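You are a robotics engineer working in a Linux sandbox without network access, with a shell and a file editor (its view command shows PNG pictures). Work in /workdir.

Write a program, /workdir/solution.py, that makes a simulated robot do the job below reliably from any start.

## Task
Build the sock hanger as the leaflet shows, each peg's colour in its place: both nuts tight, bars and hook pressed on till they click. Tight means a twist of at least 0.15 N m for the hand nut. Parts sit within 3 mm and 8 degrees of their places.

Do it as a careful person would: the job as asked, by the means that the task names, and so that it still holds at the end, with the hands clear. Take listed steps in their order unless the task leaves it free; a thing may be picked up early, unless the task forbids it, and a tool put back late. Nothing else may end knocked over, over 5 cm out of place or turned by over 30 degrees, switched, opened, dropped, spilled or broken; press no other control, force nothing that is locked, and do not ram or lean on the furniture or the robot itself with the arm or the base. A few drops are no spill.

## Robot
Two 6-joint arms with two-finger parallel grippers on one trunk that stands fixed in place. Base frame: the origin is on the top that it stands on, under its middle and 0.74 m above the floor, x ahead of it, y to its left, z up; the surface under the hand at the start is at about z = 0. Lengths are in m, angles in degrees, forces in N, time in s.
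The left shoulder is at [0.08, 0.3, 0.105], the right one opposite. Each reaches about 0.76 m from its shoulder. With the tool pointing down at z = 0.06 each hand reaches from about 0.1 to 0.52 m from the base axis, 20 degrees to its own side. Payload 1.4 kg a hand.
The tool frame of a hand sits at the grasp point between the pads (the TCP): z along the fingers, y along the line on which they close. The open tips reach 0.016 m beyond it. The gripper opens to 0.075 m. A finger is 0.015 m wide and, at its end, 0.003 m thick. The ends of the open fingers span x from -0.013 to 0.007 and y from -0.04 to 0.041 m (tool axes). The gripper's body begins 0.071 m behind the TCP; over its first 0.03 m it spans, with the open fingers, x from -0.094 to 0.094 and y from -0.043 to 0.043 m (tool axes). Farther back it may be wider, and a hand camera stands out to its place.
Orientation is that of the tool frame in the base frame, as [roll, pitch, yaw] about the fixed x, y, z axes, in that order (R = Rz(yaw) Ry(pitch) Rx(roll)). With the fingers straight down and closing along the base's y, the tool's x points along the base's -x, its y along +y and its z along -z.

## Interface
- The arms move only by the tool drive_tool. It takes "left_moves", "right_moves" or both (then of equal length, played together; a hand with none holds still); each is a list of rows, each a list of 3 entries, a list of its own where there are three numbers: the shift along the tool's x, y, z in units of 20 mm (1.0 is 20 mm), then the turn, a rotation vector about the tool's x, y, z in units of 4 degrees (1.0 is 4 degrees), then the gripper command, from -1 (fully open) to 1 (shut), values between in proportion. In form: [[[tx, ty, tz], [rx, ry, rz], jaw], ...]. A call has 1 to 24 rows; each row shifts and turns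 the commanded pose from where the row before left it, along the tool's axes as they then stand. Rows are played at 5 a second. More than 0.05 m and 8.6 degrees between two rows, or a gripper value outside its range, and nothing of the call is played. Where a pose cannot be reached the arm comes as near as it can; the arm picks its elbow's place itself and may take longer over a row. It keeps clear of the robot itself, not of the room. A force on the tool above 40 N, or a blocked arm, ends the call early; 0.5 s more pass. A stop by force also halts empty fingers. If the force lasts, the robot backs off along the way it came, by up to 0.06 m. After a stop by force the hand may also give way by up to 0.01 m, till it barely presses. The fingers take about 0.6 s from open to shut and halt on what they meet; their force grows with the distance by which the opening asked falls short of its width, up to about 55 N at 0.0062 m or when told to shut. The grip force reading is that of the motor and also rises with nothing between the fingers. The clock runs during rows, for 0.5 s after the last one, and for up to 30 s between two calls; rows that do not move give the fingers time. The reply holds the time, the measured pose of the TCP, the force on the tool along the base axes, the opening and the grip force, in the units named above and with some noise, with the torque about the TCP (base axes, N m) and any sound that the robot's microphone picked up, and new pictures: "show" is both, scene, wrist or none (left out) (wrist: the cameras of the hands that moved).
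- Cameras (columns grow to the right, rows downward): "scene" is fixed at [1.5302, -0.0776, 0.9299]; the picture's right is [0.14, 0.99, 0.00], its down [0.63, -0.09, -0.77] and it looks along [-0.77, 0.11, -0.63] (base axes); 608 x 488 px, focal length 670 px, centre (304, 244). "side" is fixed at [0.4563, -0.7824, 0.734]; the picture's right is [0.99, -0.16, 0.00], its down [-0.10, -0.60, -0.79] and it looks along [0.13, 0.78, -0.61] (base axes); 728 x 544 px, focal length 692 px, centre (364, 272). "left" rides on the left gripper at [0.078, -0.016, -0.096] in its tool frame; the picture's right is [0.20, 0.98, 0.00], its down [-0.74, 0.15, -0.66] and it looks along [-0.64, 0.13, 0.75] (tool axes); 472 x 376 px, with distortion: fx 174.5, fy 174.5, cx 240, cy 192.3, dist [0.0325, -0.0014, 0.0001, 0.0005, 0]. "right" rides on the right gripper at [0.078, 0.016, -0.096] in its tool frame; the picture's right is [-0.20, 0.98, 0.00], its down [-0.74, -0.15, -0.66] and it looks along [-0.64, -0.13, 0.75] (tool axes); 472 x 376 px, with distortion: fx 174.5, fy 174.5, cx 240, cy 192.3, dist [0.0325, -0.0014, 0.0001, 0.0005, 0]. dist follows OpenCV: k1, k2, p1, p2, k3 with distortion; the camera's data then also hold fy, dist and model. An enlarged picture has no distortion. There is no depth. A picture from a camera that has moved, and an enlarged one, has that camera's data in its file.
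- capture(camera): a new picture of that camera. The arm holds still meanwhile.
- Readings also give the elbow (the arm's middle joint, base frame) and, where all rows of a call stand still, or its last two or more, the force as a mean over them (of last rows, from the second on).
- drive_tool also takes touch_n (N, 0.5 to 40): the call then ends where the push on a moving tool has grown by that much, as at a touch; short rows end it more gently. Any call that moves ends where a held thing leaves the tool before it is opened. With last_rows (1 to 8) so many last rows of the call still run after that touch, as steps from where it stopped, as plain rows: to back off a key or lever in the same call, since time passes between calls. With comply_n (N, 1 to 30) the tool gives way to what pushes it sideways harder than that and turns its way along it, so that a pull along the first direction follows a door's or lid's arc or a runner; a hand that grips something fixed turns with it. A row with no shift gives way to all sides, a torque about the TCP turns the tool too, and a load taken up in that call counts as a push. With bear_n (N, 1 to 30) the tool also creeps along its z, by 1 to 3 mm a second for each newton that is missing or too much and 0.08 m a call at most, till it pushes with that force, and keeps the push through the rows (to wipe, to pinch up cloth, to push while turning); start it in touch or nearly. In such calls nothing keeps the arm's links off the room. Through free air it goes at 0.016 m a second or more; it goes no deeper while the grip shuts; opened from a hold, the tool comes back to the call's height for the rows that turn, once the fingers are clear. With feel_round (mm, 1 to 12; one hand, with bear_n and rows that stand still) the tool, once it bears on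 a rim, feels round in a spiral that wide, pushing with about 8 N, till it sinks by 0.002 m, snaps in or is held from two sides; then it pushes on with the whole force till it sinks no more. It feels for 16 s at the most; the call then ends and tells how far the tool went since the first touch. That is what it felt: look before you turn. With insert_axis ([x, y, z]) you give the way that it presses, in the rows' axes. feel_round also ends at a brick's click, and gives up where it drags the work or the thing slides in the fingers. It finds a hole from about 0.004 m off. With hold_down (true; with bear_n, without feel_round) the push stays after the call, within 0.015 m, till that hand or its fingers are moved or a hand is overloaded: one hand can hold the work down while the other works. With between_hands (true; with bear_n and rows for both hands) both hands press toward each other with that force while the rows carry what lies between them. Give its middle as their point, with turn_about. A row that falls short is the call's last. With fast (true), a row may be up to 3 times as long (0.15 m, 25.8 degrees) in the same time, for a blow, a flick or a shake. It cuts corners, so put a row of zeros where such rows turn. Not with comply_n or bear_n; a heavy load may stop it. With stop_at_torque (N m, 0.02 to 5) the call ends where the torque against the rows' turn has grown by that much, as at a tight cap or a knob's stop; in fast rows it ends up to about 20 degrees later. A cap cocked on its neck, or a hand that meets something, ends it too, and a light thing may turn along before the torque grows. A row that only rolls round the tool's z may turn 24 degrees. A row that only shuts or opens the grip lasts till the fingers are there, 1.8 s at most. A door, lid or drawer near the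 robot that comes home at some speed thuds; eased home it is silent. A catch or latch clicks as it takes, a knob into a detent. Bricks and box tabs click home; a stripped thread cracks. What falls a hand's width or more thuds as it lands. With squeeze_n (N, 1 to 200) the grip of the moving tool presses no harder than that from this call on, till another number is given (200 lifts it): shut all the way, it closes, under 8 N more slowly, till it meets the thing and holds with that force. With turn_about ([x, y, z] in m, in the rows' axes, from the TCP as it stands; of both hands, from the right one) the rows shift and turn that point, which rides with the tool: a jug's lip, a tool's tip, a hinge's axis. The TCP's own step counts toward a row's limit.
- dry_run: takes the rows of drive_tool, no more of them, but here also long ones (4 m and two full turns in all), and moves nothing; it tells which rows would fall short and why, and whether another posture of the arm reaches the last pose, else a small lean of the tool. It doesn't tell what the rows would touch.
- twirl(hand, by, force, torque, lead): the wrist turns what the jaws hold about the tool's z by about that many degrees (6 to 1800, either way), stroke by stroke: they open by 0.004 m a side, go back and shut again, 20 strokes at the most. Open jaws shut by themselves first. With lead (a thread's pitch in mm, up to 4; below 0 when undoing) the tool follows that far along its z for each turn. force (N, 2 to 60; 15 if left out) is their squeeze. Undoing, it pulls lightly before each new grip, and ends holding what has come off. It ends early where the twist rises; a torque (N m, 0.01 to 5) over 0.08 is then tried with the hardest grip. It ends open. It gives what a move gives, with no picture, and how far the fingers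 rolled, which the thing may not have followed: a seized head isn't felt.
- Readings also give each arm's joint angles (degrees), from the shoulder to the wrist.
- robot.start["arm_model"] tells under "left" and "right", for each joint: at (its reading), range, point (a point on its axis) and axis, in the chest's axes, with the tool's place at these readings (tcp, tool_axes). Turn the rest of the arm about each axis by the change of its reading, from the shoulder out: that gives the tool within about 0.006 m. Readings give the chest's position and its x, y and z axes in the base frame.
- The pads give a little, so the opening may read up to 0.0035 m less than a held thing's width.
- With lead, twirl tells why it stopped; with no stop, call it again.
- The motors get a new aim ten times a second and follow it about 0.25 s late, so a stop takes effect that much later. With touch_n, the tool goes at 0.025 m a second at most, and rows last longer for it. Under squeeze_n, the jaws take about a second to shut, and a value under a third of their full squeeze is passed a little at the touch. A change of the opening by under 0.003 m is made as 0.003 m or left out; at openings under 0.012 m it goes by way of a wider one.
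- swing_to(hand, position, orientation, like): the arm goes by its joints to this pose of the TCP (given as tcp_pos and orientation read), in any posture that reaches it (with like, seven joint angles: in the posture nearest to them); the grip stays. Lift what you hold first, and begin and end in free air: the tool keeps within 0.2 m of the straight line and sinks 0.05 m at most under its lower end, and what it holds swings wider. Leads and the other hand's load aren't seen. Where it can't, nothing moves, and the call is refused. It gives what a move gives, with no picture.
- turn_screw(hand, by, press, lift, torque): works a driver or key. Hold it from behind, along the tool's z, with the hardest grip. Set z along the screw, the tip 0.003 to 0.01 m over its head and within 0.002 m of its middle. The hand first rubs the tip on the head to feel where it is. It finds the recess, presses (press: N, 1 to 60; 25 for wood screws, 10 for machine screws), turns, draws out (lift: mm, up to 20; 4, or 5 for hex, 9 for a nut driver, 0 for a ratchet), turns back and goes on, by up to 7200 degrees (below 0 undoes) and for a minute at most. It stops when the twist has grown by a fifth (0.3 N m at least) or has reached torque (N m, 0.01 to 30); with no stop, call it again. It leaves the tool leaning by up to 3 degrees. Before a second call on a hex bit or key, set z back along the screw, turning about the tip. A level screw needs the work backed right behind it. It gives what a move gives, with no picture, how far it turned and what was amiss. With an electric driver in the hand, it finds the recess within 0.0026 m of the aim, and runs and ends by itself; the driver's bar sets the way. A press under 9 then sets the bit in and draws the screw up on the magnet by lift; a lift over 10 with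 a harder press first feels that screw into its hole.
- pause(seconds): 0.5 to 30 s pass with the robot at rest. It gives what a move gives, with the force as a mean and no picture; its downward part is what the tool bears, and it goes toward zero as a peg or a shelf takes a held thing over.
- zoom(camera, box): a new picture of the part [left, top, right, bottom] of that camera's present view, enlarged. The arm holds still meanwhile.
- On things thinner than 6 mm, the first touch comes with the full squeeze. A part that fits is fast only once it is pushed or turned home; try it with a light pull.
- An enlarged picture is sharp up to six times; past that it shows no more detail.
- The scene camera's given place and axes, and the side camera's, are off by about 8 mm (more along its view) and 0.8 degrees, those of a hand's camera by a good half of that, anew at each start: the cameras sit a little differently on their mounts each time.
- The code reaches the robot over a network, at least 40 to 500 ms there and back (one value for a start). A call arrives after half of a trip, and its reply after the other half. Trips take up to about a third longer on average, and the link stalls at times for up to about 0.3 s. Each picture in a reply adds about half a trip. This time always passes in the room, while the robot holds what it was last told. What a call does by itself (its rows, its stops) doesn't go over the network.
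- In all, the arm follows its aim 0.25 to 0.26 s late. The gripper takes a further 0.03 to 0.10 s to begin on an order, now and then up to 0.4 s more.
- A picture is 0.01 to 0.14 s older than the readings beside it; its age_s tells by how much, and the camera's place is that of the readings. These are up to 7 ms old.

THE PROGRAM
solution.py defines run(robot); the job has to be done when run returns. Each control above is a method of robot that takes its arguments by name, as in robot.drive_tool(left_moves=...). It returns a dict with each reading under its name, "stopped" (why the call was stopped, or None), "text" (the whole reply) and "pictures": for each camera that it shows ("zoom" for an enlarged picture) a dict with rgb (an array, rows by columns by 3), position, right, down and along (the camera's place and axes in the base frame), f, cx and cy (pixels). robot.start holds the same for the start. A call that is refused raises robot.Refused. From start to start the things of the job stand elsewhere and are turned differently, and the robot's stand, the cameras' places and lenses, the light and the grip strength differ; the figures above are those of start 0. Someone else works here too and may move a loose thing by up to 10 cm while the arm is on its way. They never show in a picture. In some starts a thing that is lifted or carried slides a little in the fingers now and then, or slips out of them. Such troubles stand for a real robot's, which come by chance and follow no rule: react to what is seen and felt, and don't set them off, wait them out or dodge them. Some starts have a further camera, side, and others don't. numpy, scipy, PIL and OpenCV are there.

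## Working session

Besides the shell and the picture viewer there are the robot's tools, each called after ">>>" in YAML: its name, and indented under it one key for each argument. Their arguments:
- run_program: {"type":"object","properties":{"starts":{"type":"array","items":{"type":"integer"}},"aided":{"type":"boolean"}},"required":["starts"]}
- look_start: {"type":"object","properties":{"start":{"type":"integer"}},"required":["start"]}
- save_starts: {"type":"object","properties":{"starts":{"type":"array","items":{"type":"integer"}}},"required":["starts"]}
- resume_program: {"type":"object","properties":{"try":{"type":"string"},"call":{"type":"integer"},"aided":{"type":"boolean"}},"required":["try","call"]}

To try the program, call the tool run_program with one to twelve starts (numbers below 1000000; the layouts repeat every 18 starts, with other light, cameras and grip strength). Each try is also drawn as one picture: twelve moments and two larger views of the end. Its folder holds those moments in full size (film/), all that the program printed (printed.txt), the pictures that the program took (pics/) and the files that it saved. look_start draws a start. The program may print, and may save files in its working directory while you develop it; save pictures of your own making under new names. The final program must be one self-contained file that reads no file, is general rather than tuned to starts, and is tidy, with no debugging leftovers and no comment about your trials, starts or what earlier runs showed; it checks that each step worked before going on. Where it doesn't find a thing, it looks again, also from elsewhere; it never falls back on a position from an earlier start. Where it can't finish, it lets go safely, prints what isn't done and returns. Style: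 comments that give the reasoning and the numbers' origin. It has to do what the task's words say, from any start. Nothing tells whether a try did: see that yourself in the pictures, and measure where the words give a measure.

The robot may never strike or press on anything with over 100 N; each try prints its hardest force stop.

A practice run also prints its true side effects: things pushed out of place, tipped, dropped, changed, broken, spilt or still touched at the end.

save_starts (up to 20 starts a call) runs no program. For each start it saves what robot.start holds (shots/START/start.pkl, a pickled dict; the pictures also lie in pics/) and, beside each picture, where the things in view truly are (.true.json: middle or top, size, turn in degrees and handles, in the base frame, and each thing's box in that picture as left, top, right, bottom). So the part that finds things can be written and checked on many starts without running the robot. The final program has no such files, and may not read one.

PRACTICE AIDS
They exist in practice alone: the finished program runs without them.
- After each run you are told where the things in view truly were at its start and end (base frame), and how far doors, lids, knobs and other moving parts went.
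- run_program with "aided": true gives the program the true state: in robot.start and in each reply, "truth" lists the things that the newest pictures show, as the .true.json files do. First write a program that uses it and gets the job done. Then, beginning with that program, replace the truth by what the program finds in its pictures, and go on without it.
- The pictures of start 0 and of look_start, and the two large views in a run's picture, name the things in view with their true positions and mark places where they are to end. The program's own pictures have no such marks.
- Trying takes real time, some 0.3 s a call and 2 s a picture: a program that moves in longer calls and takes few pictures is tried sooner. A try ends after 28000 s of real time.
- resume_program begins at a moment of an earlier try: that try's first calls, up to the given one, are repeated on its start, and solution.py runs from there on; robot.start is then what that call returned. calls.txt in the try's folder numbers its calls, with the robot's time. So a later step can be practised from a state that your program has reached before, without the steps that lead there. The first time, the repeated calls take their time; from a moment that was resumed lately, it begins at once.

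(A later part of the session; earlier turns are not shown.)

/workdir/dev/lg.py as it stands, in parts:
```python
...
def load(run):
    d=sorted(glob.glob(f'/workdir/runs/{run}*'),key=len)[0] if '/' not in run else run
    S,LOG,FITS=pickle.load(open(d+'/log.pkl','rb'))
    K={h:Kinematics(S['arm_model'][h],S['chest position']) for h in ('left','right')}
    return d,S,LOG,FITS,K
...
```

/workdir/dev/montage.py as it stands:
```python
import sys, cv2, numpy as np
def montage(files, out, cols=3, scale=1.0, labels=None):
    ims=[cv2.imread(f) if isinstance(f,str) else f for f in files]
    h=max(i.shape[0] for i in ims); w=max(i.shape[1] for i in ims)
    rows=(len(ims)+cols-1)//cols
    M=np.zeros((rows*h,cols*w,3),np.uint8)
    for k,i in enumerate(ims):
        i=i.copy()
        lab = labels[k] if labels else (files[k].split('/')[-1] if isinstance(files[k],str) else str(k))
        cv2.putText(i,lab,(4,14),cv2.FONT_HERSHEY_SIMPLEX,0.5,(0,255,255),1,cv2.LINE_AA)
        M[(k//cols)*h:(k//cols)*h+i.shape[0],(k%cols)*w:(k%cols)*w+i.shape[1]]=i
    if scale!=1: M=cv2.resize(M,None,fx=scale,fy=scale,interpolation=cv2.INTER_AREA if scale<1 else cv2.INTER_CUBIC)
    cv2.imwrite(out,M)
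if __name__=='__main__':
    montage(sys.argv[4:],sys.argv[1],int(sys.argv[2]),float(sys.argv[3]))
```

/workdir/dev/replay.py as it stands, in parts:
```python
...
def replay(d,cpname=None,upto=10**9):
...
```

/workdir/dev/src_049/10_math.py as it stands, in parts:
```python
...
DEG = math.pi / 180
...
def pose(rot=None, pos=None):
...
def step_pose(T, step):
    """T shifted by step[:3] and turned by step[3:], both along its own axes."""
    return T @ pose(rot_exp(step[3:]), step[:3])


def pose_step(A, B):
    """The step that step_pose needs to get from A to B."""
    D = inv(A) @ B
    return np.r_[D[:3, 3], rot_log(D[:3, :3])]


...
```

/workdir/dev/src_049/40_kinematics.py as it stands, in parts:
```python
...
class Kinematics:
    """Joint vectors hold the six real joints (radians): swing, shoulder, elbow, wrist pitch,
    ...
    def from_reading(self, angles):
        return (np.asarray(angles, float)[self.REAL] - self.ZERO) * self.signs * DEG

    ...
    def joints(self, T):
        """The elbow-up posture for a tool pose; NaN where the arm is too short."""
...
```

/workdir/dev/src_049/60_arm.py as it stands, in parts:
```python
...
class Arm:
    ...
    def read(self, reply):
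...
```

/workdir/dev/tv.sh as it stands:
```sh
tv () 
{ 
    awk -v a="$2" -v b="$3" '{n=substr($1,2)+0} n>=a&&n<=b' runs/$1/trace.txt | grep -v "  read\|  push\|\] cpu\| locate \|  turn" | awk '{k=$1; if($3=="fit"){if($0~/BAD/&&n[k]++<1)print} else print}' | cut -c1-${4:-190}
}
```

```bash
cd /workdir; export OMP_NUM_THREADS=1 OPENBLAS_NUM_THREADS=1; cat > /tmp/a1.py <<'EOF'
import sys
exec(open('/workdir/dev/replay.py').read())
d='runs/049_start593456'
S,LG,FF=pickle.load(open(d+'/log.pkl','rb'))
kin=Kinematics(S['arm_model']['left'],S['chest position'])
aim=None; s='left'
for n,name,kw,r,note in LG:
    if n>48: break
    if 'left_joint angles' not in r: continue
    if name=='swing_to' and kw['hand']==s:
        aim=pose(Rotation.from_euler('xyz',kw['orientation'],degrees=True).as_matrix(),kw['position'])
    elif s+'_moves' in kw and aim is not None:
        for t,w,j in kw[s+'_moves']:
            aim=step_pose(aim,np.r_[np.array(t)*.02,np.array(w)*4*DEG])
            if n==43: print('   row',kin.joints(aim)/DEG, aim[:3,3]*1e3)
    if n>=37 and name!='zoom': print(n,name,kin.joints(aim)/DEG,kin.from_reading(r['left_joint angles'])/DEG,r['left_tcp_pos'],r['left_wrist_torque'], r['time'])
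    if n==43: print(r['text'])
EOF
python3 /tmp/a1.py
```

```text
37 drive_tool [-84.58  28.75  64.39  18.32 -54.91   9.79] [-84.7  28.2  64.5  18.2 -54.2   9.5] [0.2475, -0.2164, 0.2869] [-0.02, 0.07, -0.01] 59.0
38 swing_to [-84.84  27.04  65.65  17.25 -54.33   9.84] [-84.9  28.1  65.   17.7 -54.3   9.7] [0.2459, -0.2166, 0.2856] [0.02, 0.01, 0.01] 59.8
39 drive_tool [-84.84  27.04  65.65  17.25 -54.33   9.84] [-84.8  27.6  65.5  17.4 -54.4   9.6] [0.2469, -0.2146, 0.287] [-0.09, -0.01, -0.07] 61.1
40 drive_tool [-85.02  29.45  53.95  24.39 -54.68  11.35] [-84.9  29.6  55.   25.3 -54.3   9.8] [0.2463, -0.2145, 0.3203] [-0.22, -0.02, 0.03] 62.9
   row [-84.93  26.69  54.18  23.79 -55.31  10.87] [ 246.67 -202.02  356.21]
   row [-84.33  24.48  54.26  24.21 -54.53  11.25] [ 250.   -191.23  373.22]
   row [-84.07  22.02  54.96  24.2  -54.19  11.33] [ 250.57 -179.82  389.2 ]
   row [-83.7   19.55  55.11  24.23 -53.77  11.45] [ 251.82 -167.06  408.34]
   row [-83.17  17.08  55.3   24.29 -53.26  11.62] [ 253.95 -153.22  426.6 ]
   row [-82.43  14.62  55.55  24.39 -52.64  11.84] [ 257.19 -138.32  443.8 ]
   row [-81.44  12.18  55.87  24.53 -51.88  12.12] [ 261.74 -122.41  459.71]
   row [-80.15   9.79  56.28  24.71 -50.97  12.47] [ 267.7  -105.63  474.12]
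   row [-78.53   7.47  56.81  24.89 -49.9   12.88] [275.12 -88.14 486.78]
   row [-76.52   5.27  57.47  25.05 -48.67  13.35] [284.15 -70.22 497.41]
   row [-74.07   3.28  58.33  25.09 -47.28  13.85] [295.13 -52.29 505.52]
   row [-71.22   1.54  59.39  24.93 -45.78  14.38] [307.85 -34.82 511.04]
   row [-68.04   0.15  60.67  23.5  -44.25  14.93] [322.49 -18.79 516.85]
   row [-64.67  -0.85  62.16  22.53 -42.77  15.51] [338.39  -3.79 517.28]
   row [-61.24  -1.47  63.83  20.95 -41.4   16.24] [355.38   9.64 515.93]
   row [-57.88  -1.74  65.67  18.66 -40.11  17.33] [373.11  21.66 513.65]
   row [-54.65  -1.69  67.72  15.39 -38.78  19.13] [391.57  32.14 511.21]
   row [-51.55   0.38  70.07  10.64 -36.71  22.2 ] [418.13  30.38 497.8 ]
   row [-49.71   0.75  71.65   6.64 -31.93  24.63] [428.8   25.15 500.03]
   row [-48.96   0.73  72.1    5.65 -27.38  25.42] [429.99  17.01 502.21]
   row [-47.16  -1.87  72.28   7.53 -22.24  25.46] [422.48  27.5  514.82]
   row [-44.    -4.07  72.16  10.09 -17.88  24.54] [421.35  46.27 522.72]
   row [-41.26  -6.11  70.85  12.27 -15.28  25.89] [417.07  69.74 539.28]
   row [-38.65  -8.07  70.71  14.25 -13.16  26.94] [413.83  90.46 546.56]
43 drive_tool [-38.65  -8.07  70.71  14.25 -13.16  26.94] [-38.9  -6.7  72.8  20.3 -13.9  24.8] [0.4244, 0.0802, 0.496] [-0.13, 0.05, 0.0] 73.7
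time: 73.7
left_tcp_pos: [0.4244, 0.0802, 0.496]
left_orientation: [81.4, 65.9, 57.1]
left_wrist_force: [-0.9, 0.3, -1.7]
left_wrist_torque: [-0.13, 0.05, 0.0]
left_grip_width: 0.0026
left_grasp_force: 58.2
left_joint angles: [38.9, -6.7, 0.0, 72.8, 20.3, 103.9, -24.8]
left_elbow: [0.0511, 0.3071, 0.3671]
right_tcp_pos: [0.3374, -0.577, 0.2487]
right_orientation: [179.1, 27.5, 134.8]
right_wrist_force: [-0.4, 0.5, -0.5]
right_wrist_torque: [0.0, -0.02, 0.02]
right_grip_width: 0.0202
right_grasp_force: 0.2
right_joint angles: [-45.4, 18.1, 0.0, 55.6, 78.8, 89.0, -0.2]
right_elbow: [0.1321, -0.3731, 0.356]
left joints allow a turn about the tool's z of: [90.0, -140.0]
chest position: [0.0002, 0.0001, 0.105]
chest axes: [[1.0, 0.0, 0.0], [0.0, 1.0, 0.0], [0.0, 0.0, 1.0]]
stops so far: 1
stopped in row 24 (left hand): the arm was blocked; the commanded pose is now the measured one
44 swing_to [-38.99  -7.78  71.9   16.12 -13.9   25.62] [-39.   -6.7  72.7  20.2 -13.9  24.9] [0.4241, 0.08, 0.4979] [-0.09, 0.09, 0.02] 74.4
45 drive_tool [-39.71 -19.16 114.89 -16.56 -14.71  25.6 ] [-38.9  -6.8  74.6  23.  -13.8  24.2] [0.4253, 0.0784, 0.4717] [-0.07, 0.02, 0.0] 75.5
46 swing_to [-39.06  -6.99  74.56  22.86 -14.02  24.11] [-38.9  -6.7  74.7  25.6 -13.7  23.5] [0.4239, 0.0785, 0.46] [-0.17, -0.06, 0.02] 76.2
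47 drive_tool [-39.06  -6.99  74.56  22.86 -14.02  24.11] [-39.   -6.8  74.8  23.1 -13.7  23.8] [0.4253, 0.0772, 0.4699] [0.02, 0.12, 0.0] 77.7
48 drive_tool [-37.38  -9.72  71.57  17.72  -8.16  -0.11] [-37.6  -8.9  71.7  18.9  -8.7   0.5] [0.4019, 0.069, 0.5219] [0.06, 0.0, 0.02] 80.1
```

```bash
cd /workdir; cat src/80_handling.py | sed -n 1,330p
```

```text
# ---------------------------------------------------------------- taking and placing

def opening_for(width):
    return max(width + 14 * MM, 0.02)


class Hold:
    """A way to hold a part, in the part's frame: the tool's pose once the jaws are shut (T), while they are
    open (reach) and, unless it comes from above, before it goes in (hover); and the part's width there."""

    def __init__(self, T, width, cost=0.0, reach=None, hover=None):
        self.T, self.width, self.cost, self.hover = T, width, cost, hover
        self.reach, self.opening = T if reach is None else reach, opening_for(width)


def fingertip(point, heading, tilt):
    """The tool's pose that has the fingers' lowest corner at this point (mm)."""
    return pose(pointing(heading * DEG, tilt * DEG), point * MM) @ shift(-6 * MM, 0, -TIP * MM)


def grasp(point, heading, tilt):
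    """Steep fingers cover more of a part when their corner lies back a little, flat ones when it lies ahead."""
    return fingertip(point + rot_z(heading * DEG)[:, 0] * 0.2 * (tilt - 45), heading, tilt)


def places(x, y, z, turns=(0, 180)):
    return [pose(rot_z(turn * DEG), np.array([x, y, z]) * MM) for turn in turns]


def holds(point, width, headings, cost=0.0, askew=(0,), tilts=range(11, 72, 3)):
    """Holds at a point of a part. Coming a little askew adds to the reach; the jaws then turn the part."""
    return [Hold(grasp(point, h, t), width * MM, cost + 0.03 * abs(t - 35) + 0.15 * abs(a), grasp(point, h + a, t))
            for h in headings for a in askew for t in tilts]


def leaflet_holds():
    """Holds on the board's top edge, with the fingers slanting along it. The hand's camera then hangs only
    3 mm behind the board, so the hand comes rolled away from it and straightens as it goes down.
    Where the arm is too short for a wide approach, a narrower one will do."""
    out = []
    for tilt, x, (roll, height) in itertools.product(range(38, 76, 3), range(-40, 71, 10), ((25, 55), (15, 40))):
        T = pose(pointing(0, tilt * DEG), np.array([x, -BOARD / 2, LEAFLET_SLOPE - 12]) * MM)
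        hover = shift(z=height * MM) @ T @ pose(rot_y(-10 * DEG) @ rot_z(-roll * DEG))
        cost = 0.02 * abs(x) + 0.02 * abs(tilt - 56) + 0.2 * max(0, x - 40)  # held far off its middle, it may swing
        out.append(Hold(LEAFLET_BOARD @ T, BOARD * MM, cost + 2 * (roll < 25), hover=LEAFLET_BOARD @ hover))
        out[-1].opening = 0.045
    return out


def bar_holds():
    """Beside the hub, so that the fingers stay clear of the spine, or by an eye where the arm is too short
    for that. With flat fingers on an eye, the hand's camera looks along the bar and can't see the hub."""
    out = []
    for side, (y, width, askew) in itertools.product((-1, 1), ((26, 12.9, 6), (37, 12.9, 6), (48, 12.9, 6), (85, 19.7, 18))):
        for tilts, cost in ((range(11, 51, 3), y / 60), (range(53, 72, 3), y / 60 + 1.5 * (y > BAR_EYE))):
            out += holds(np.array([0, side * y, 2]), width, [-side * 90], cost, range(-askew, askew + 1, 3), tilts)
    return out


def peg_holds():
    """The flatter the fingers, the more a pull on them bends the wrist. That can wedge a peg in its slot
    if it tips the peg across its width, where it has least play."""
    point, askew = np.array([0, 0, 2]), (0, -5, 5)
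    narrow = holds(point, 13.7, (-90, 90), askew=askew)
    for hold in narrow:
        hold.cost += 0.6 * max(0.0, 121 - lean_of(hold.T) / DEG)
    return narrow + holds(point, 23.6, (0, 180), askew=askew, tilts=range(11, 81, 3))


def round_holds(floor, width, headings=range(0, 360, 10)):
    return holds(np.array([0, 0, floor]), width, headings)


HOLDS = {'bar': bar_holds(), 'post': round_holds(22, 15), 'nut': round_holds(8, 22), 'leaflet': leaflet_holds(),
         'hook': round_holds(4, 22, [h + turn for h in (0, 180) for turn in range(-30, 31, 10)]),
         **dict.fromkeys(COLOURS, peg_holds())}
PRESS_HOLDS = {'bar': [Hold(grasp(np.array([0, 0, 5]), heading, tilt), 17 * MM, 0.12 * abs(tilt))
                       for heading in (-90, 90) for tilt in range(-12, 66, 3)], 'hook': HOLDS['hook']}

# Where a fallen part can be pinched: a point (mm), the line along which the jaws close, and the width there.
ALL_ROUND = turns(2, np.arange(0, 180, 10) * DEG)[:, :, 0]
PINCHES = {'nut': [((0, 0, 15), line, 22) for line in ALL_ROUND] + [((0, 0, 11), UP, NUT_HEIGHT)],
           'post': [((0, 0, 30), line, 15) for line in ALL_ROUND],
           'hook': [((0, 0, 12), line, 22) for line in ALL_ROUND],
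           'bar': [((0, y, 7), line, width) for y in (-85, -48, -26, 26, 48, 85)
                   for line, width in (((1, 0, 0), 19.7 if abs(y) > BAR_EYE else 12.9), (UP, BEAM))],
           **dict.fromkeys(COLOURS, [((0, 0, z), line, width) for z, thick, wide in ((10, 13.7, 23.6), (-13, 10.3, 17.3), (-42, 10.3, 13))
                                     for line, width in (((1, 0, 0), thick), ((0, 1, 0), wide))])}


def fallen_holds(part, askew=(0,), tilts=range(-42, 67, 3)):
    """Holds from above on a part that lies anyhow, with the fingertips 2 mm off the ground."""
    up, out = part.world()[2, :3], []
    for (point, line, width), side in itertools.product(PINCHES[part.name], (-1, 1)):
        point, line = np.array(point) * MM, side * np.array(line)
        top, slant = unit(up - (up @ line) * line), abs(up @ line)
        tips = cube((0, 0, TIP * MM), (6 * MM, opening_for(width * MM) / 2, 0))
        for tilt in tilts if slant < 0.4 else ():
            T = pose(np.c_[np.cross(line, top), line, top] @ pointing(0, tilt * DEG), point) @ shift(z=(6 - TIP) * MM)
            T[:3, 3] += top * max(0.0, part.shape.lowest(up) + 2 * MM - (apply(T, tips) @ up).min())
            out += [Hold(T, width * MM, 6 * slant + 0.02 * abs(tilt - 15) + 0.15 * abs(turn) + 30 * np.linalg.norm(point - part.shape.middle),
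                         pose(rot_exp(top * turn * DEG), point) @ shift(*-point) @ T) for turn in askew]
    return out


NUT_OPENING = 0.034
APPROACH = 15 * MM
PROUD = {'bar': 7, 'nut': 10, 'hook': 9}  # mm; how far above its place a part may sit before it is driven home
FAIR_COST = dict.fromkeys(COLOURS, 12)  # a dearer way is compared with ways that change the grip


class Push:
    """An arm that pushes what it grips straight down, at a point, and turns it back if it sits askew."""

    SINKING = 8 * MM  # the foam tray mostly gives way by this much at about 3 N, and then is firm

    def __init__(self, arm, point, askew):
        self.arm, self.start, self.point = arm, shift(*point), apply(inv(arm.hand.T), point)
        self.tool, self.force, self.snapped = pose(rot_z(-askew)) @ inv(self.start) @ arm.hand.T, 0.0, False
        self.most = arm.strength(arm.q, self.point)

    def sunk(self):
        return self.start[2, 3] - apply(self.arm.hand.T, self.point)[2]

    def to(self, force, rock=(0, 0, 0)):
        arm = self.arm
        sinking = np.clip(self.sunk(), 0, 2 * self.SINKING) if self.force > 3 < force else min(force / 4, 1) * self.SINKING
        self.force = min(force, self.most)
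        arm.bear(self.force * UP, self.point)
        reply = arm.nudge(shift(z=-sinking) @ self.start @ pose(rot_exp(rock)) @ self.tool, free=False)
        self.snapped |= 'snap' in reply.get('heard', '')
        say('  push', arm.side, round(self.force, 1), (apply(arm.hand.T, self.point) - self.start[:3, 3]) @ KIT[:3, :3] * 1e3, rot_log((arm.hand.T @ inv(self.tool))[:3, :3]) @ KIT[:3, :3] / DEG, arm.force, (arm.aim - arm.q) / DEG if arm.aim is not None else None)
        if reply['stopped']:
            self.most = max(15, 0.93 * self.force)

    def home(self, fast):
        """The least twist on a push fit makes it bind, so the hand rocks round as the force grows."""
        for step in range(28):
            if not self.snapped and not fast:
                self.to(min(7 + 3 * step, 11 + step), rot_z(2.4 * step)[:, 0] * 2 * DEG)
        while self.force > 4:
            self.to(max(4, self.force - 8))


class Station:
    """A pose of a part on a base frame, where it can be taken or left. It goes in straight down,
    first meets the base `entry` above that pose, and is let go `drop` above it."""

    def __init__(self, base, goal, entry=0.0, drop=0.0, cost=0.0, part=None):
        self.base, self.goal, self.entry, self.drop, self.cost, self.part = base, goal, entry, drop, cost, part
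        self.rise = entry - drop + APPROACH

    def world(self):
        return self.base.world() @ shift(z=self.drop) @ self.goal


def slid(load, shift_mm, turn_deg):
    """Covariance of a load's pose in the hand: it can slide and turn along the pads, but hardly across them."""
    rot = load.T[:3, :3].T
    rates = np.block([[rot, rot @ np.cross(np.eye(3), load.T[:3, 3]).T], [np.zeros((3, 3)), rot]])
    return rates @ spread((shift_mm, 0.5, shift_mm), (1, turn_deg, 1)) @ rates.T


def upright(part):
    return lean_of(part.world()) < 35 * DEG


def station_of(part):
    """A peg hangs deep in its slot, and whatever is up on the spine may sit on a stud."""
    deep = PEG_LENGTH - 7 if part.name in COLOURS and upright(part) else 15 * (part.world()[2, 3] > 0.08 or part.name == 'leaflet')
    return Station(part.parent, part.T, deep * MM, part=part)


class Handling(Finder):
    def __init__(self, robot):
        super().__init__(robot)
        self.ends, self.fast = {}, set()  # where each part belongs, and which ones have been driven home
        self.leaflet_home = None  # where the leaflet belongs, while it is away

    # --- planning

    def strain(self, arm, tools):
        """A cost for working at the first of some poses and passing the others, in batches. It grows near
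        a joint's stop, and as the elbow straightens: under some 27 degrees the arm scatters and quivers."""
        joints = arm.joints(tools)
        margins = np.maximum(arm.kin.margin(joints), 1e-9)
        margin = np.minimum(margins[..., 0], margins.min(-1) + 4 * DEG)
        cost = (6 * DEG / margin) ** 2 + (38 * DEG / crook(joints).min(-1)) ** 4
        possible = margins > 1e-9
        for point in arm.extremes:
            possible &= tools[..., 2, :3] @ point + tools[..., 2, 3] > 0
        return np.where(possible.all(-1), cost, np.inf)

    def room_for(self, part, T):
        """The gap between a part, if it were at T, and the other loose things."""
        return min(thing.shape.gap(apply(inv(thing.world()) @ T, SKINS[part.name])).min()
                   for thing in self.things if thing not in (part, self.tray))

    def full_strain(self, arm, station, hold, moved=()):
        """The same for one hold at one station, with a cost for coming near things."""
        T = station.world()
        tool = T @ (hold.reach if station.part else hold.T)
        tools = np.array([tool, arm.hover(tool) if hold.hover is None else T @ hold.hover, shift(z=station.rise) @ tool])
        cost = self.strain(arm, tools)
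        if cost == math.inf or (station.part and station.part.shape.gap(apply(hold.T, arm.skin(hold.width + 4 * MM))).min() < MM):
            return math.inf
        if station.part and not np.allclose(hold.reach, hold.T) and self.room_for(station.part, tool @ inv(hold.T)) < 8 * MM:
            return math.inf  # as the jaws turn the part, it would sweep a neighbour away
        ignore = ([station.part] if station.part else list(moved)) + self.other(arm).bodies()
        gaps = self.gaps(arm, arm.joints(tools), hold.opening, ignore, reach=0.015).min(0)
        if gaps.min() <= 0 or self.gaps(arm, arm.joints(tools[:1]), hold.width, ignore, reach=MM).min() <= 0:
            return math.inf
        # The hand's body and camera, far from the TCP, stray more than the fingers do.
        return cost + max(4 * MM / gaps.min(), 7 * MM / gaps[:len(arm.palm_skin)].min()) ** 2

    def plan(self, parts, ends, holds, relays=(), arms=None):
        """The cheapest way to bring one of the parts to one of the ends, with up to two changes of grip at
        the relays. Returns its cost and its first leg: arm, start, hold and end. Gaps take long to work out,
        so this is done only along the way that looks best so far."""
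        stations = [station_of(part) for part in parts] + ends + list(relays)
        kinds = np.repeat([0, 1, 2], [len(parts), len(ends), len(relays)])
        grips = list(itertools.product(arms or self.arms, holds))
        Ts = np.array([station.world() for station in stations])[:, None]
        tools = np.where(kinds[:, None, None, None], Ts @ [hold.T for hold in holds], Ts @ [hold.reach for hold in holds])
        cost = np.hstack([self.strain(arm, tools[:, :, None]) + 0.1 for arm in arms or self.arms]).astype(np.float32)
        # A peg that is held by its legs goes into nothing.
        cost[np.ix_([s.entry > 0 and not s.part for s in stations], [hold.T[2, 3] < 0 for _, hold in grips])] = np.inf
        of_station, of_grip = (np.array(costs, np.float32) for costs in ([s.cost for s in stations], [h.cost for _, h in grips]))
        sure = set()
        while len(sure) < 4000:
            to_go, legs = np.where(kinds == 1, of_station, np.inf), []
            for _ in range(3 if len(relays) else 1):
                leaving = cost + to_go[:, None]
                taking = cost + (leaving.min(0) + of_grip)
                legs.append((taking.min(1), taking.argmin(1), leaving.argmin(0)))
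                to_go = np.where(kinds == 2, legs[-1][0] + of_station, np.inf)
            total, last, at = min((leg[0][i], count, i) for count, leg in enumerate(legs) for i in range(len(parts)))
            if total == math.inf:
                break
            way = []
            for _, grip, end in legs[last::-1]:
                way += [(at, grip[at]), (end[grip[at]], grip[at])]
                at = way[-1][0]
            if sure.issuperset(way):
                arm, hold = grips[way[0][1]]
                say('plan', parts[0].name, round(total, 1), len(sure), [(grips[g][0].side, (pose_step(self.tray.T, stations[i].world())[:3] * 1e3).round().tolist(), tilt(inv(KIT) @ stations[i].world() @ grips[g][1].T)[:2], round(crook(grips[g][0].joints(shift(z=stations[i].rise) @ stations[i].world() @ (grips[g][1].reach if stations[i].part else grips[g][1].T))) / DEG)) for i, g in way])
                return total, arm, stations[way[0][0]], hold, stations[way[1][0]]
            for i, grip in set(way) - sure:
                cost[i, grip] = self.full_strain(grips[grip][0], stations[i], grips[grip][1], parts * (len(parts) == 1))
            sure.update(way)
        return (math.inf,)

    def spots(self, name, rot, cost=2.5, lift=0.0):
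        """Places, free and open from above, for a part with these axes, turned every way: on the mat and,
        a little dearer, on the bare table where the leaflet stood."""
        rest, ways = pose(rot, (lift - SHAPES[name].lowest(rot[2])) * UP), range(0, 360, 30)
        Ts = np.array([T @ rest for x in range(-340, 341, 40) for y in range(-100, 101, 40) for T in places(x, y, MAT_TOP, ways)])
        outline = (SKINS[name] @ Ts[:, :3, :3].transpose(0, 2, 1) + Ts[:, None, :3, 3]) * (1, 1, 0)
        points = np.hstack([outline + 0.028 * UP, outline + 0.08 * UP])
        gap = np.min([thing.shape.gap(apply(inv(thing.world()) @ self.tray.T, points)).min(1)
                      for thing in self.things if thing.parent not in (arm.hand for arm in self.arms)], 0)
        out = [Station(self.tray, T, cost=cost) for T in Ts[(gap > 0.015) & np.all(np.abs(outline[..., :2]) < (0.365, 0.122), (1, 2))]]
        if self.leaflet_home is not None:
            out += [Station(self.tray, inv(self.tray.T) @ self.leaflet_home @ T @ rest, cost=cost + 3)
                    for x in range(-150, 151, 60) for y in (-70, -130) for T in places(x, y, 0, ways)]
        return out

    def relays(self, name):
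        """Free places where a part can be left upright for another grip: a rack's slot, or anywhere on the mat."""
        if name not in COLOURS:
            return self.spots(name, np.eye(3))
        taken = [thing.T[:3, 3] for thing in self.things if thing.parent is self.tray and upright(thing)]
        return [Station(self.tray, seat @ turn, PEG_LENGTH * MM, 4 * MM, 6) for seat in SEATS[name] for turn in places(0, 0, 0)
                if np.linalg.norm(taken - seat[:3, 3], axis=1).min() > 0.02]

    def righting(self, part, ends):
        """A way to stand a fallen part up, perhaps after laying it where that is easier. Failing that, it is
        let go so far turned up that it topples onto its next face; or it is first fetched into the open."""
        T, holds = inv(self.tray.T) @ part.world(), fallen_holds(part)
        if not holds:
            return (math.inf,)
        lean = lean_of(T)
        axis = unit(np.cross(T[:3, 2 if 10 * DEG < lean < 150 * DEG else 0], UP))  # a bar is to roll about its length
        ends = ends + self.relays(part.name)
        for angle, lift, cost in ((70, 13, 30), (60, 6, 40)):  # the more it is turned, the lower the hand's body hangs
            ends += self.spots(part.name, rot_exp(axis * min(angle * DEG, lean)) @ T[:3, :3], cost, lift * MM)
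        lying = T[:3, :3] if abs(lean - 90 * DEG) < 12 * DEG else rot_exp(axis * (lean - 90 * DEG)) @ T[:3, :3]
        way = self.plan([part], ends, holds, self.spots(part.name, lying, 6, 2 * MM))
        if way[0] > 80:
            holds = fallen_holds(part, range(-36, 37, 12), range(-42, 67, 6))
            way = min(way, self.plan([part], self.spots(part.name, T[:3, :3], 70, 2 * MM)[::-7], holds), key=lambda way: way[0])
        return way

    def way(self, parts, ends):
        """The next leg for one of the parts (arm, start, hold and end), or nothing if there is none."""
        standing, way = [part for part in parts if upright(part)], (math.inf,)
        if standing:
            name = standing[0].name
            way = self.plan(standing, ends, HOLDS[name])
            if way[0] > FAIR_COST.get(name, 8):
                way = self.plan(standing, ends, HOLDS[name], self.relays(name))
        for part in parts:
            if len(way) == 1 and not (part in standing and station_of(part).entry):
                way = self.righting(part, ends)
        return way[1:]

    def easiest(self, arm, stations):
        """The station at which the load, as it now is in the hand, can be left with least strain."""
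        hold = Hold(inv(arm.load.T), arm.width)
        rough = self.strain(arm, np.reshape([station.world() @ hold.T for station in stations], (-1, 1, 4, 4)))
        rough = np.argsort(rough + [station.cost for station in stations])[:100]
        merit, station = best_of([(-math.inf, None)] + [(-self.full_strain(arm, stations[i], hold) - stations[i].cost, stations[i]) for i in rough])
        if station is None:
            raise Trouble(f'there is no place to leave the {arm.load.name}')
        return station

    # --- taking

    def attach(self, arm, part, hold):
        """The pads centre the part and square it up; along their faces it stays as it lay."""
        miss = pose_step(part.world() @ hold.reach, arm.hand.T) * (1, 0, 1, 0, 1, 0)
        part.T, part.parent, arm.load, arm.held = inv(step_pose(hold.T, miss)), arm.hand, part, arm.width

    def detach(self, arm, parent):
        part, arm.load = arm.load, None
        part.T, part.parent = inv(parent.world()) @ part.world(), parent
        arm.bear()
```

```bash
cd /workdir; cat src/80_handling.py | sed -n 331,640p
```

```text
    def carrying(self, arm, T):
        """The tool's pose that has the load at T."""
        return T @ inv(arm.load.T)

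    def grip(self, arm, part, hold, hard=True):
        self.travel(arm, arm.hover(part.world() @ hold.reach), hold.opening)
        region = cube((part.world() @ hold.T)[:3, 3], 0.06)
        if part.parent is self.tray:
            free, part.cov = [part], spread((2, 2, 0.5), (0.3, 0.3, 1.5)) if lean_of(part.T) < 0.5 * DEG else spread(2, 3)
        else:  # a bar that is not yet pressed home can turn by some 3 degrees on its tenon
            free, part.cov, self.spine.cov = [part, self.spine], spread((0.3, 0.3, 0.8), (1, 1, 2)), spine_doubt()
        if not self.keep(self.look(arm, region, free, part), part):
            raise Trouble(f'the {part.name} is not where it was')
        T = part.world() @ hold.reach
        arm.slide(arm.raised(T, 5 * MM))
        self.keep(self.look(arm, region, attempts=2))
        arm.settle(T)
        say('  grip', (arm.hand.T - T)[:3, 3] @ KIT[:3, :3] * 1e3)
        arm.set_jaws(0, 7)  # slowly at first, or a long part that the jaws turn is flung round
        if hard:
            arm.set_jaws(0, 200)
        if not -4.2 * MM < arm.width - hold.width < 3 * MM:  # the pads give by up to 3.5 mm
            raise Trouble(f'the jaws did not close on the {part.name}')

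    def take(self, arm, start, hold):
        """A peg can wedge in its slot and take the tray along. So it is drawn out in a grip so light that it
        can turn between the pads, and by stages; if the hand stays behind, it is let down again."""
        part, stages = start.part, (0.018, 0.036) if start.entry > 0.03 else ()
        self.grip(arm, part, hold, hard=not stages)
        self.attach(arm, part, hold)
        T = arm.hand.T
        for height in stages:
            arm.slide(shift(z=height) @ T)
            say('  lift', height, (arm.hand.T - T)[:3, 3] @ KIT[:3, :3] * 1e3, pose_step(T, arm.hand.T)[3:] / DEG, arm.force)
            if np.linalg.norm(pose_step(T, arm.hand.T)[3:]) > 4 * DEG:
                arm.slide(T, 0.3, free=False)
                self.detach(arm, start.base)
                raise Trouble(f'the {part.name} sticks in its slot')
        arm.slide(shift(z=start.rise) @ T if start.entry else arm.raised(T, start.rise))
        if stages:
            arm.set_jaws(0, 200)

    # --- placing

    def watch(self, arm, base, point, doubt=1.0, cameras=1, pressed=False):
        """Finds the load in the hand, and the hand against what is to take it."""
        part, holders = arm.load, base.chain()[:-2]
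        base.cov = spread(0.2, (0.1, 0.1, 0.25))
        self.spine.cov = spine_doubt(part) + pressed * spread((0, 0, 1.4), (1, 0.25, 0))
        self.tray.cov = spread((0.2, 0.2, 1.4), 0.05)
        for part.cov, attempts in ((spread(doubt, doubt), 1), (slid(part, 5, 9) + spread(1, 1), 2 if pressed else 4)):
            fit = self.look(arm, cube(point, 0.045), [part] + (holders or [self.tray] * pressed), part, cameras, pressed, attempts)
            if fit.agrees() and fit.shows(part, 0.6):
                return fit
            fit.undo()
        raise Trouble(f'the {part.name} is not seen in the hand')

    def eased(self, arm, T):
        """The tool's pose that has the load at T. A peg's tip has so much play that the peg may lean
        about it, if that eases the arm."""
        if arm.load.name not in COLOURS:
            return self.carrying(arm, T)
        tip, axis = shift(z=-PEG_LENGTH * MM), arm.load.T[1, :3]
        leans = np.array([0, -1, 1, -2, 2, -3, 3, -4, 4, -5, 5, -6, 6])
        tools = np.array([self.carrying(arm, T @ tip @ pose(rot_exp(axis * lean * DEG)) @ inv(tip)) for lean in leans])
        return tools[np.argmin(self.strain(arm, tools[:, None]) + (leans / (1.5 + abs(axis[0]))) ** 2)]

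    def enter(self, arm, end):
        """Lowers the load a little way into its place. Each move scatters by about as much as the
        parts have play, so it may take some tries. The arm is so soft that a miss does no harm,
        and a look shows by how much it missed."""
        part, base, aside, mark = arm.load, end.base, np.zeros(2), np.zeros(2)
        tip = -PEG_LENGTH * MM * UP * (part.name in COLOURS)
        mouth = apply(base.world() @ end.goal, 0.5 * end.entry * UP)
        shallow = end.entry - end.drop < 0.01
        deep = 6 * MM if shallow else 3.5 * MM  # a part that is let go less far in can tip off

        def over(height):
            """The load keeps the lean that it needs at 7 mm and above."""
            T = self.eased(arm, base.world() @ shift(*aside + mark, end.entry + max(height, 7 * MM)) @ end.goal)
            return shift(*base.world()[:3, 2] * min(height - 7 * MM, 0)) @ T

        def stands():
            return apply(inv(base.world()) @ part.world(), tip) - apply(end.goal, tip) - end.entry * UP

        def peck(cameras):
            """Where the load is seen to get. The joints trail by about as much as it is to go in, so the aim is
            lowered till the hand has come down, and again if the load is seen to stick near the mouth."""
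            for depth in (7, 10, 12, 15) if shallow else (7, 11, 15):
                arm.nudge(over(-depth * MM), free=False)
                if stands()[2] < -3.5 * MM or depth == 15:
                    say('  read', stands() * 1e3)
                    fit = self.watch(arm, base, mouth, cameras=cameras, pressed=True)
                    seen = stands()
                    say('  peck', depth, 'seen', seen * 1e3, pose_step(base.world() @ end.goal, part.world())[3:] / DEG, 'base', pose_step(fit.priors[-1], fit.free[-1].T) * MMD)
                    fit.undo()
                    if not -deep < seen[2] < -0.7 * MM:
                        break
            return seen

        self.travel(arm, over(APPROACH))
        self.keep(self.watch(arm, base, mouth, 2.5))
        if end.entry == 0:
            return arm.slide(over(-MM), 0.3, free=False)
        for attempt in range(18):
            # A view can be off by 2 mm, so later tries use all cameras, and their mark spirals outward.
            cameras, mark = 1 + (attempt > 0), 0.65 * MM * math.sqrt(max(attempt - 2, 0)) * rot_z(2.4 * attempt)[:2, 0]
            arm.nudge(over(7 * MM))
            if attempt % 4 == 1 or attempt == 0 or part.name in COLOURS:
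                self.keep(self.watch(arm, base, mouth, cameras=cameras))
            say('  over', stands() * 1e3, 'aside', aside * 1e3, 'roll', round(rot_log(self.spine.T[:3, :3])[0] / DEG, 1), 'crook', round(crook(arm.q) / DEG))
            seen = peck(cameras)
            if seen[2] < 0.5 * MM - deep:
                break
            aside -= np.clip(seen[:2] - mark, -3 * MM, 3 * MM) * max(0.6 - 0.1 * attempt, 0.3)
        else:
            raise Trouble(f'the {part.name} did not go in')
        if not shallow:
            T = self.carrying(arm, end.world())
            arm.slide(T if arm.kin.margin(arm.joints(T)) > 0 else self.eased(arm, end.world()), 0.3, free=False)
        say('  down', pose_step(base.world() @ end.goal, part.world()) * MMD, arm.force)

    def leave(self, arm, end):
        part = arm.load
        self.enter(arm, end)
        self.detach(arm, end.base)
        part.T = end.goal.copy()
        self.back_off(arm, opening_for(arm.held + 2 * MM))
        self.check(arm, part)

    def back_off(self, arm, opening):
        """Opens and rises; drawing back too, unless the hand's camera would then catch on something."""
        arm.bear()
        arm.set_jaws(max(opening, arm.width))
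        ways = [arm.hover(arm.hand.T, back * MM) for back in (8, 3, -2, -7)]
        gaps = [self.gaps(arm, arm.line(arm.hand.T, T)[1:], arm.width, reach=6 * MM).min() for T in ways]
        with contextlib.suppress(Trouble):
            arm.slide(ways[np.argmax(np.array(gaps) - 0.3 * MM * np.arange(len(ways)))])

    def check(self, arm, part):
        """Looks whether a part that was just let go sits about where it is thought to."""
        loose = [self.spine] if self.spine in part.chain() else []
        part.cov = spread((1, 1, 4), 1.5) if loose else standing(1.5, 2) if lean_of(part.T) < DEG else spread(2, 4)
        self.spine.cov = spine_doubt(part)
        fit = self.look(arm, cube(apply(part.world(), part.shape.middle), 0.06), [part] + loose, part)
        say(part.name, pose_step(fit.priors[-1 - len(loose)], part.T) * MMD, 'spine', pose_step(shift(z=.088), self.spine.T) * MMD)
        if not self.keep(fit, part):
            raise Trouble(f'the {part.name} is not where it was left')

    def sits(self, part, end):
        """Whether a part is at an end: nuts and push fits stay up on their mates till they are driven home."""
        miss = pose_step(end.base.world() @ end.goal, part.world())
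        if part.name == 'nut':
            miss[3:] = lean_of(inv(end.base.world()) @ part.world()), 0, 0
        slack = 3 * MM if end.entry else 8 * MM
        return np.hypot(*miss[:2]) < slack and -4 * MM < miss[2] < PROUD.get(part.name, 3) * MM and np.linalg.norm(miss[3:]) < 8 * DEG

    # --- mishaps

    def lower(self, arm):
        """Lowers whatever the hand still holds till it touches, so that it can be let go."""
        if arm.load is not None:
            T = arm.load.world()
            with contextlib.suppress(Trouble):
                arm.slide(shift(z=-T[2, 3] - arm.load.shape.lowest(T[2, :3])) @ arm.hand.T, 0.3, free=False, touch_n=6)
        if arm.load is not None:
            self.detach(arm, ROOM)

    def unload(self, arm, start=None):
        """Draws the load clear of things and leaves it where it can be taken anew, if need be just as it
        hangs or as it lay at the start. Returns whether it was then seen there."""
        part = arm.load
        back = [Station(start.base, start.goal)] if start and start.entry == 0 else []
        try:
            for _ in range(5):
                if self.gaps(arm, arm.joints()[None], arm.width, load=part).min() < 6 * MM:
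                    arm.slide(arm.raised(arm.hand.T, 0.015), 0.3)
            self.leave(arm, self.easiest(arm, [station for station in back if lean_of(station.goal) < DEG] + self.relays(part.name)))
            return True
        except Trouble as trouble:
            print(trouble)
            say('TROUBLE2', trouble)
        with contextlib.suppress(Trouble):
            if arm.load is not None:
                rots = [(inv(self.tray.T) @ thing.world())[:3, :3] for thing in [part] + back]
                spot = self.easiest(arm, back + [spot for rot in rots for spot in self.spots(part.name, rot)])
                self.travel(arm, self.carrying(arm, shift(z=APPROACH) @ spot.world()))
        self.lower(arm)
        self.back_off(arm, opening_for(arm.held + 0.01))
        return False

    def relocate(self, part):
        """Finds a part anew; it may be in its place, or part of the way in."""
        seats = [(end.base, shift(z=height * MM) @ end.goal) for end in self.ends[part] for height in range(PROUD.get(part.name, 1))]
        self.refind(part, seats + [(part.parent, part.T)])

    def bring(self, parts, ends):
        """Brings one of the parts to one of the ends, whatever goes wrong on the way, and returns it."""
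        begun = []
        for _ in range(24):
            for part, end in itertools.product(parts, ends):
                if self.sits(part, end):
                    part.T, part.parent, self.ends[part] = inv(end.base.world()) @ part.world(), end.base, ends
                    return part
            way = self.way(begun, ends) or self.way([part for part in parts if part not in begun], ends)
            if not way:
                raise Trouble(f'neither arm can take the {parts[0].name} to its place')
            arm, start, hold, end = way
            part = start.part
            begun, self.ends[part] = [part], ends
            try:
                self.rest(self.other(arm))
                self.take(arm, start, hold)
                self.leave(arm, end)
                if hold not in HOLDS[part.name] or (end in ends and not self.sits(part, end)):
                    self.relocate(part)  # it may have toppled either way
            except Trouble as trouble:
                print(trouble)
                say('TROUBLE', trouble)
                hold.cost += 2  # so that the same mishap isn't met again and again
                if arm.load is None:
                    self.back_off(arm, hold.opening)
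                    self.relocate(part)
                elif not self.unload(arm, start):
                    self.relocate(part)
        raise Trouble(f'the {parts[0].name} did not get to its place')

    def restore(self, part):
        """Makes sure that a part which was brought to its place is still there."""
        self.relocate(part)
        self.bring([part], self.ends[part])

    # --- pressing

    def press_hold(self, arm, part, urge):
        """A hold in which the arm is at ease and, the more so the greater the urge, strong."""
        def merit(hold):
            strain = self.full_strain(arm, Station(part.parent, part.T, -APPROACH, part=part), hold)
            if strain == math.inf:
                return -strain
            return urge * arm.strength(arm.joints(part.world() @ hold.T), inv(hold.T)[:3, 3]) - strain - hold.cost

        best, hold = best_of([(merit(hold), hold) for hold in PRESS_HOLDS[part.name]])
        if best == -math.inf:
            raise Trouble(f'the {arm.side} arm can\'t get at the {part.name} to press it')
        say('press', arm.side, part.name, tilt(hold.T)[:2], round(best, 1), arm.strength(arm.joints(part.world() @ hold.T), inv(hold.T)[:3, 3]), round(crook(arm.joints(part.world() @ hold.T)) / DEG))
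        return hold

    def press(self, team, urge):
        """Each arm of a team pushes its part home till it snaps; meanwhile the other one bears down
        a little as a counterweight."""
        pushes, holds = {}, {arm: self.press_hold(arm, part, urge) for arm, part in team.items()}
        for arm in self.arms:
            if arm not in team:
                self.rest(arm)
        try:
            for arm, part in team.items():
                self.grip(arm, part, holds[arm])
                pushes[part] = Push(arm, apply(part.world(), 0.005 * UP), wrap(yaw_of(part.T), math.pi))
            for force in (1.5, 4):
                for push in pushes.values():
                    push.to(force)
            for part, push in pushes.items():
                push.home(part in self.fast)
            for force in (1.5, 0):
                for push in pushes.values():
                    push.to(force)
        finally:
            self.fast |= {part for part, push in pushes.items() if push.snapped}
            for arm in team:
                arm.bear()
                arm.set_jaws(holds[arm].opening)
            for arm in team:
                self.back_off(arm, holds[arm].opening)

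    # --- turning

    def stroke(self, arm, nut, stud):
        """The longest clockwise stroke round a nut, as tool poses about the foot of its stud.
        The wrist can't stand upright this far out, so the slanting hand has to swing round the stud."""
        headings = math.degrees(math.atan2(*(stud - arm.kin.base)[1::-1])) + np.arange(90, -91, -3)
        best = []
        for tilt in range(45, 66, 4):
            tools = np.array([grasp(np.array([0, 0, PLATE + 11]), heading, tilt) for heading in headings])
            joints = arm.joints(shift(*stud) @ tools)
            free = (arm.kin.margin(joints) > 5 * DEG) & (crook(joints) > 42 * DEG)  # a straighter arm scatters in height
            if free.any():
                free[free] = self.gaps(arm, joints[free], NUT_OPENING, [nut] + self.other(arm).bodies(), reach=0.012).min(1) > 4 * MM
            for run in np.split(np.arange(len(tools)), np.nonzero(np.diff(free))[0] + 1):
                if free[run[0]] and len(run) > len(best) + 1:
                    best = tools[run]
        return best

    def turn(self, arm, tools, squeeze, pace, **options):
        """One stroke: grips, turns, opens and swings back. Returns how far it turned, and whether the twist stopped it."""
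        arm.settle(tools[0], 2 * MM, 4)
        arm.set_jaws(0, squeeze)
        if abs(arm.width - 0.0205) > 2.5 * MM:
            arm.set_jaws(NUT_OPENING)
            raise Trouble('the jaws did not close on the nut')
        start = arm.hand.T
        arm.bear(1.2 * UP)  # else the scatter in height could lift the light hanger off its cradle
        reply = arm.follow(arm.joints(tools @ inv(tools[0]) @ start), pace, free=False, **options)
        turned = -yaw_of(arm.hand.T @ inv(start))
        say('  turn', squeeze, round(turned / DEG), arm.width, arm.torque, reply['stopped'], [k for k in reply if k.startswith('stop')])
        arm.bear()
        arm.set_jaws(NUT_OPENING)
        arm.follow(arm.joints(tools[:max(2, round(turned / (3 * DEG)) + 1)][::-1]), 1.25)
        return turned, 'the torque grew' in str(reply['stopped'])
```

```bash
cd /workdir; export OMP_NUM_THREADS=1 OPENBLAS_NUM_THREADS=1; cat > dev/gapstat.py <<'EOF'
"""Distance between commanded and read TCP at the end of drive_tool calls; lists the biggest and all 'blocked' ones."""
import sys,glob
exec(open('/workdir/dev/replay.py').read())
rows=[]
for d in sorted(sum((glob.glob(g) for g in sys.argv[1:]),[])):
    try: S,LG,FF=pickle.load(open(d+'/log.pkl','rb'))
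    except Exception: continue
    aim={'left':None,'right':None}
    for n,name,kw,r,note in LG:
        if not isinstance(r,dict) or 'left_joint angles' not in r: continue
        for s in aim:
            moved=False
            if name=='swing_to' and kw['hand']==s:
                aim[s]=pose(Rotation.from_euler('xyz',kw['orientation'],degrees=True).as_matrix(),kw['position']); moved=True
            elif s+'_moves' in kw and aim[s] is not None:
                moved=True
                for t,w,j in kw[s+'_moves']: aim[s]=step_pose(aim[s],np.r_[np.array(t)*.02,np.array(w)*4*DEG])
            if moved:
                T=pose(Rotation.from_euler('xyz',r[s+'_orientation'],degrees=True).as_matrix(),r[s+'_tcp_pos'])
                st=pose_step(T,aim[s])
                rows.append((d[5:],n,s,name,len(kw.get(s+'_moves',[])),np.linalg.norm(st[:3])*1e3,np.linalg.norm(st[3:])/DEG,np.linalg.norm(r[s+'_wrist_force']),str(r['stopped'])[:60],r[s+'_grip_width']))
            if moved and (r['stopped'] or any(k.startswith(s+' hand out of reach') for k in r)): aim[s]=None
print(len(rows))
f=lambda r:print('%s %d %s %s rows%d %.0fmm %.1fdeg %.0fN %s w%.4f'%r)
print('blocked drive_tool'); [f(r) for r in rows if 'blocked' in r[8] and r[3]=='drive_tool']
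print('largest free drive_tool'); [f(r) for r in sorted([r for r in rows if r[8]=='None' and r[3]=='drive_tool'],key=lambda r:-r[5])[:25]]
print('blocked swing', len([r for r in rows if 'blocked' in r[8] and r[3]!='drive_tool']))
EOF
python3 dev/gapstat.py 'runs/04[4569]_*'
```

```text
25260
blocked drive_tool
049_start593456 43 left drive_tool rows24 53mm 9.3deg 2N stopped in row 24 (left hand): the arm was blocked; the comm w0.0026
largest free drive_tool
045_start6 1167 left drive_tool rows7 78mm 17.3deg 2N None w0.0355
045_start6 1113 left drive_tool rows6 68mm 12.7deg 3N None w0.0355
045_start6 1131 left drive_tool rows6 66mm 15.7deg 1N None w0.0355
045_start6 1163 left drive_tool rows14 57mm 13.7deg 4N None w0.0355
045_start6 1149 left drive_tool rows6 55mm 12.0deg 2N None w0.0355
045_start6 1109 left drive_tool rows22 51mm 9.5deg 3N None w0.0355
045_start6 1127 left drive_tool rows13 47mm 11.9deg 2N None w0.0355
044_start3 1010 left drive_tool rows1 45mm 17.7deg 9N None w0.0451
049_start19 657 right drive_tool rows1 44mm 7.9deg 9N None w0.0279
049_start19 592 right drive_tool rows1 43mm 7.3deg 8N None w0.0279
049_start19 655 right drive_tool rows1 43mm 7.2deg 7N None w0.0000
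049_start19 656 right drive_tool rows1 43mm 7.2deg 7N None w0.0000
045_start3 1025 left drive_tool rows12 42mm 17.5deg 5N None w0.0451
045_start3 1038 left drive_tool rows1 41mm 16.9deg 6N None w0.0451
045_start3 1004 left drive_tool rows1 40mm 16.7deg 8N None w0.0451
049_start19 591 right drive_tool rows1 40mm 6.1deg 8N None w0.0000
045_start3 51 left drive_tool rows9 40mm 13.2deg 10N None w0.0454
049_start19 590 right drive_tool rows1 39mm 5.7deg 8N None w0.0147
049_start19 714 right drive_tool rows1 38mm 6.5deg 7N None w0.0279
049_start19 626 right drive_tool rows1 38mm 6.4deg 5N None w0.0279
045_start3 1008 left drive_tool rows12 38mm 15.1deg 5N None w0.0451
045_start3 1021 left drive_tool rows1 37mm 14.7deg 6N None w0.0451
049_start19 713 right drive_tool rows1 37mm 5.9deg 8N None w0.0000
045_start1 42 left drive_tool rows24 36mm 6.0deg 3N None w0.0027
049_start715678 42 left drive_tool rows24 36mm 5.8deg 7N None w0.0027
blocked swing 3
```

```bash
cd /workdir; . dev/tv.sh; grep -n "TROUBLE\|plan \|checkpoint" runs/049_start19/trace.txt | cut -c1-230 | head -30
```

```text
152:[30 34s] checkpoint ready
155:[31 34s] checkpoint read
157:[31 34s] plan leaflet 2.9 28 [('left', [-112.0, -198.0, -0.0], (74, 23), 36), ('left', [-734.0, 195.0, 0.0], (74, 66), 96)]
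167:[55 97s] checkpoint parked
169:[55 97s] plan nut 0.8 173 [('left', [-30.0, 100.0, 8.0], (38, 10), 63), ('left', [0.0, -100.0, 8.0], (38, 0), 68)]
176:[74 122s] checkpoint staged
180:[81 136s] plan bar 2.8 50 [('right', [223.0, 0.0, 20.0], (56, 90), 44), ('right', [-135.0, 0.0, 91.0], (56, 90), 87)]
199:[112 162s] plan bar 4.2 38 [('right', [264.0, -0.0, 20.0], (50, 90), 39), ('right', [-80.0, 1.0, 91.0], (50, 90), 92)]
215:[138 186s] plan bar 8.4 46 [('right', [305.0, 0.0, 20.0], (56, 90), 29), ('right', [80.0, 0.0, 91.0], (58, 90), 87)]
216:[138 186s] plan bar 8.4 46 [('right', [305.0, 0.0, 20.0], (56, 90), 29), ('right', [80.0, 0.0, 91.0], (58, 90), 87)]
237:[180 222s] plan bar 14.5 8 [('right', [346.0, 0.0, 20.0], (56, 90), 23), ('right', [135.0, 1.0, 91.0], (56, 90), 73)]
238:[180 222s] plan bar 14.5 8 [('right', [346.0, 0.0, 20.0], (56, 90), 23), ('right', [135.0, 1.0, 91.0], (56, 90), 73)]
251:[208 249s] TROUBLE the bar is not where it was left
393:[221 262s] plan bar 5.6 24 [('right', [173.0, 66.0, 99.0], (57, 73), 42), ('right', [135.0, 0.0, 91.0], (90, 123), 53)]
399:[238 291s] TROUBLE the bar is not seen in the hand
400:[238 291s] TROUBLE2 there is no place to leave the bar
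497:[253 306s] plan bar 550.2 122 [('right', [131.0, -26.0, 102.0], (51, 114), 23), ('right', [50.0, -231.0, 22.0], (73, 101), 135)]
498:[253 306s] plan bar 81.0 59 [('right', [131.0, -26.0, 102.0], (36, 115), 38), ('right', [-243.0, -297.0, 19.0], (36, 67), 129)]
500:[256 323s] TROUBLE the bar is not where it was
880:[279 390s] plan bar 20.1 3396 [('right', [143.0, -138.0, 19.0], (14, 105), 44), ('right', [-68.0, -257.0, 12.0], (14, 88), 111), ('right', [-68.0, -257.0, 12.0], (37, 124), 117), ('right', [135.0, 2.0, 92.0], (91, 37), 118)]
882:[282 426s] TROUBLE the bar is not where it was
1262:[305 491s] plan bar 19.9 3249 [('right', [144.0, -138.0, 19.0], (14, 106), 43), ('right', [-68.0, -257.0, 12.0], (14, 89), 110), ('right', [-68.0, -257.0, 12.0], (37, 124), 116), ('right', [135.0, 2.0, 93.0], (91, 37), 118)]
1264:[308 528s] TROUBLE the bar is not where it was
1644:[331 592s] plan bar 19.0 2494 [('right', [144.0, -138.0, 19.0], (14, 107), 43), ('right', [-68.0, -257.0, 13.0], (14, 90), 110), ('right', [-68.0, -257.0, 13.0], (26, 117), 117), ('right', [136.0, 2.0, 93.0], (91, 26), 114)]
1646:[334 626s] TROUBLE the bar is not where it was
2026:[357 689s] plan bar 19.5 3210 [('right', [142.0, -141.0, 16.0], (11, 49), 48), ('right', [-114.0, -329.0, 13.0], (11, 62), 124), ('right', [-114.0, -329.0, 13.0], (37, 153), 106), ('right', [136.0, 3.0, 93.0], (91, 36), 118)]
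2028:[360 732s] TROUBLE the bar is not where it was
2408:[383 799s] plan bar 19.5 2960 [('right', [129.0, -132.0, 18.0], (11, 51), 43), ('right', [-114.0, -328.0, 13.0], (11, 64), 124), ('right', [-114.0, -328.0, 13.0], (29, 149), 109), ('right', [136.0, 3.0, 93.0], (91, 29), 115)]
2410:[386 837s] TROUBLE the bar is not where it was
2790:[411 913s] plan bar 19.7 3007 [('right', [144.0, -137.0, 20.0], (14, 106), 44), ('right', [-69.0, -257.0, 13.0], (14, 89), 111), ('right', [-69.0, -257.0, 13.0], (29, 119), 118), ('right', [136.0, 3.0, 94.0], (91, 29), 115)]
```

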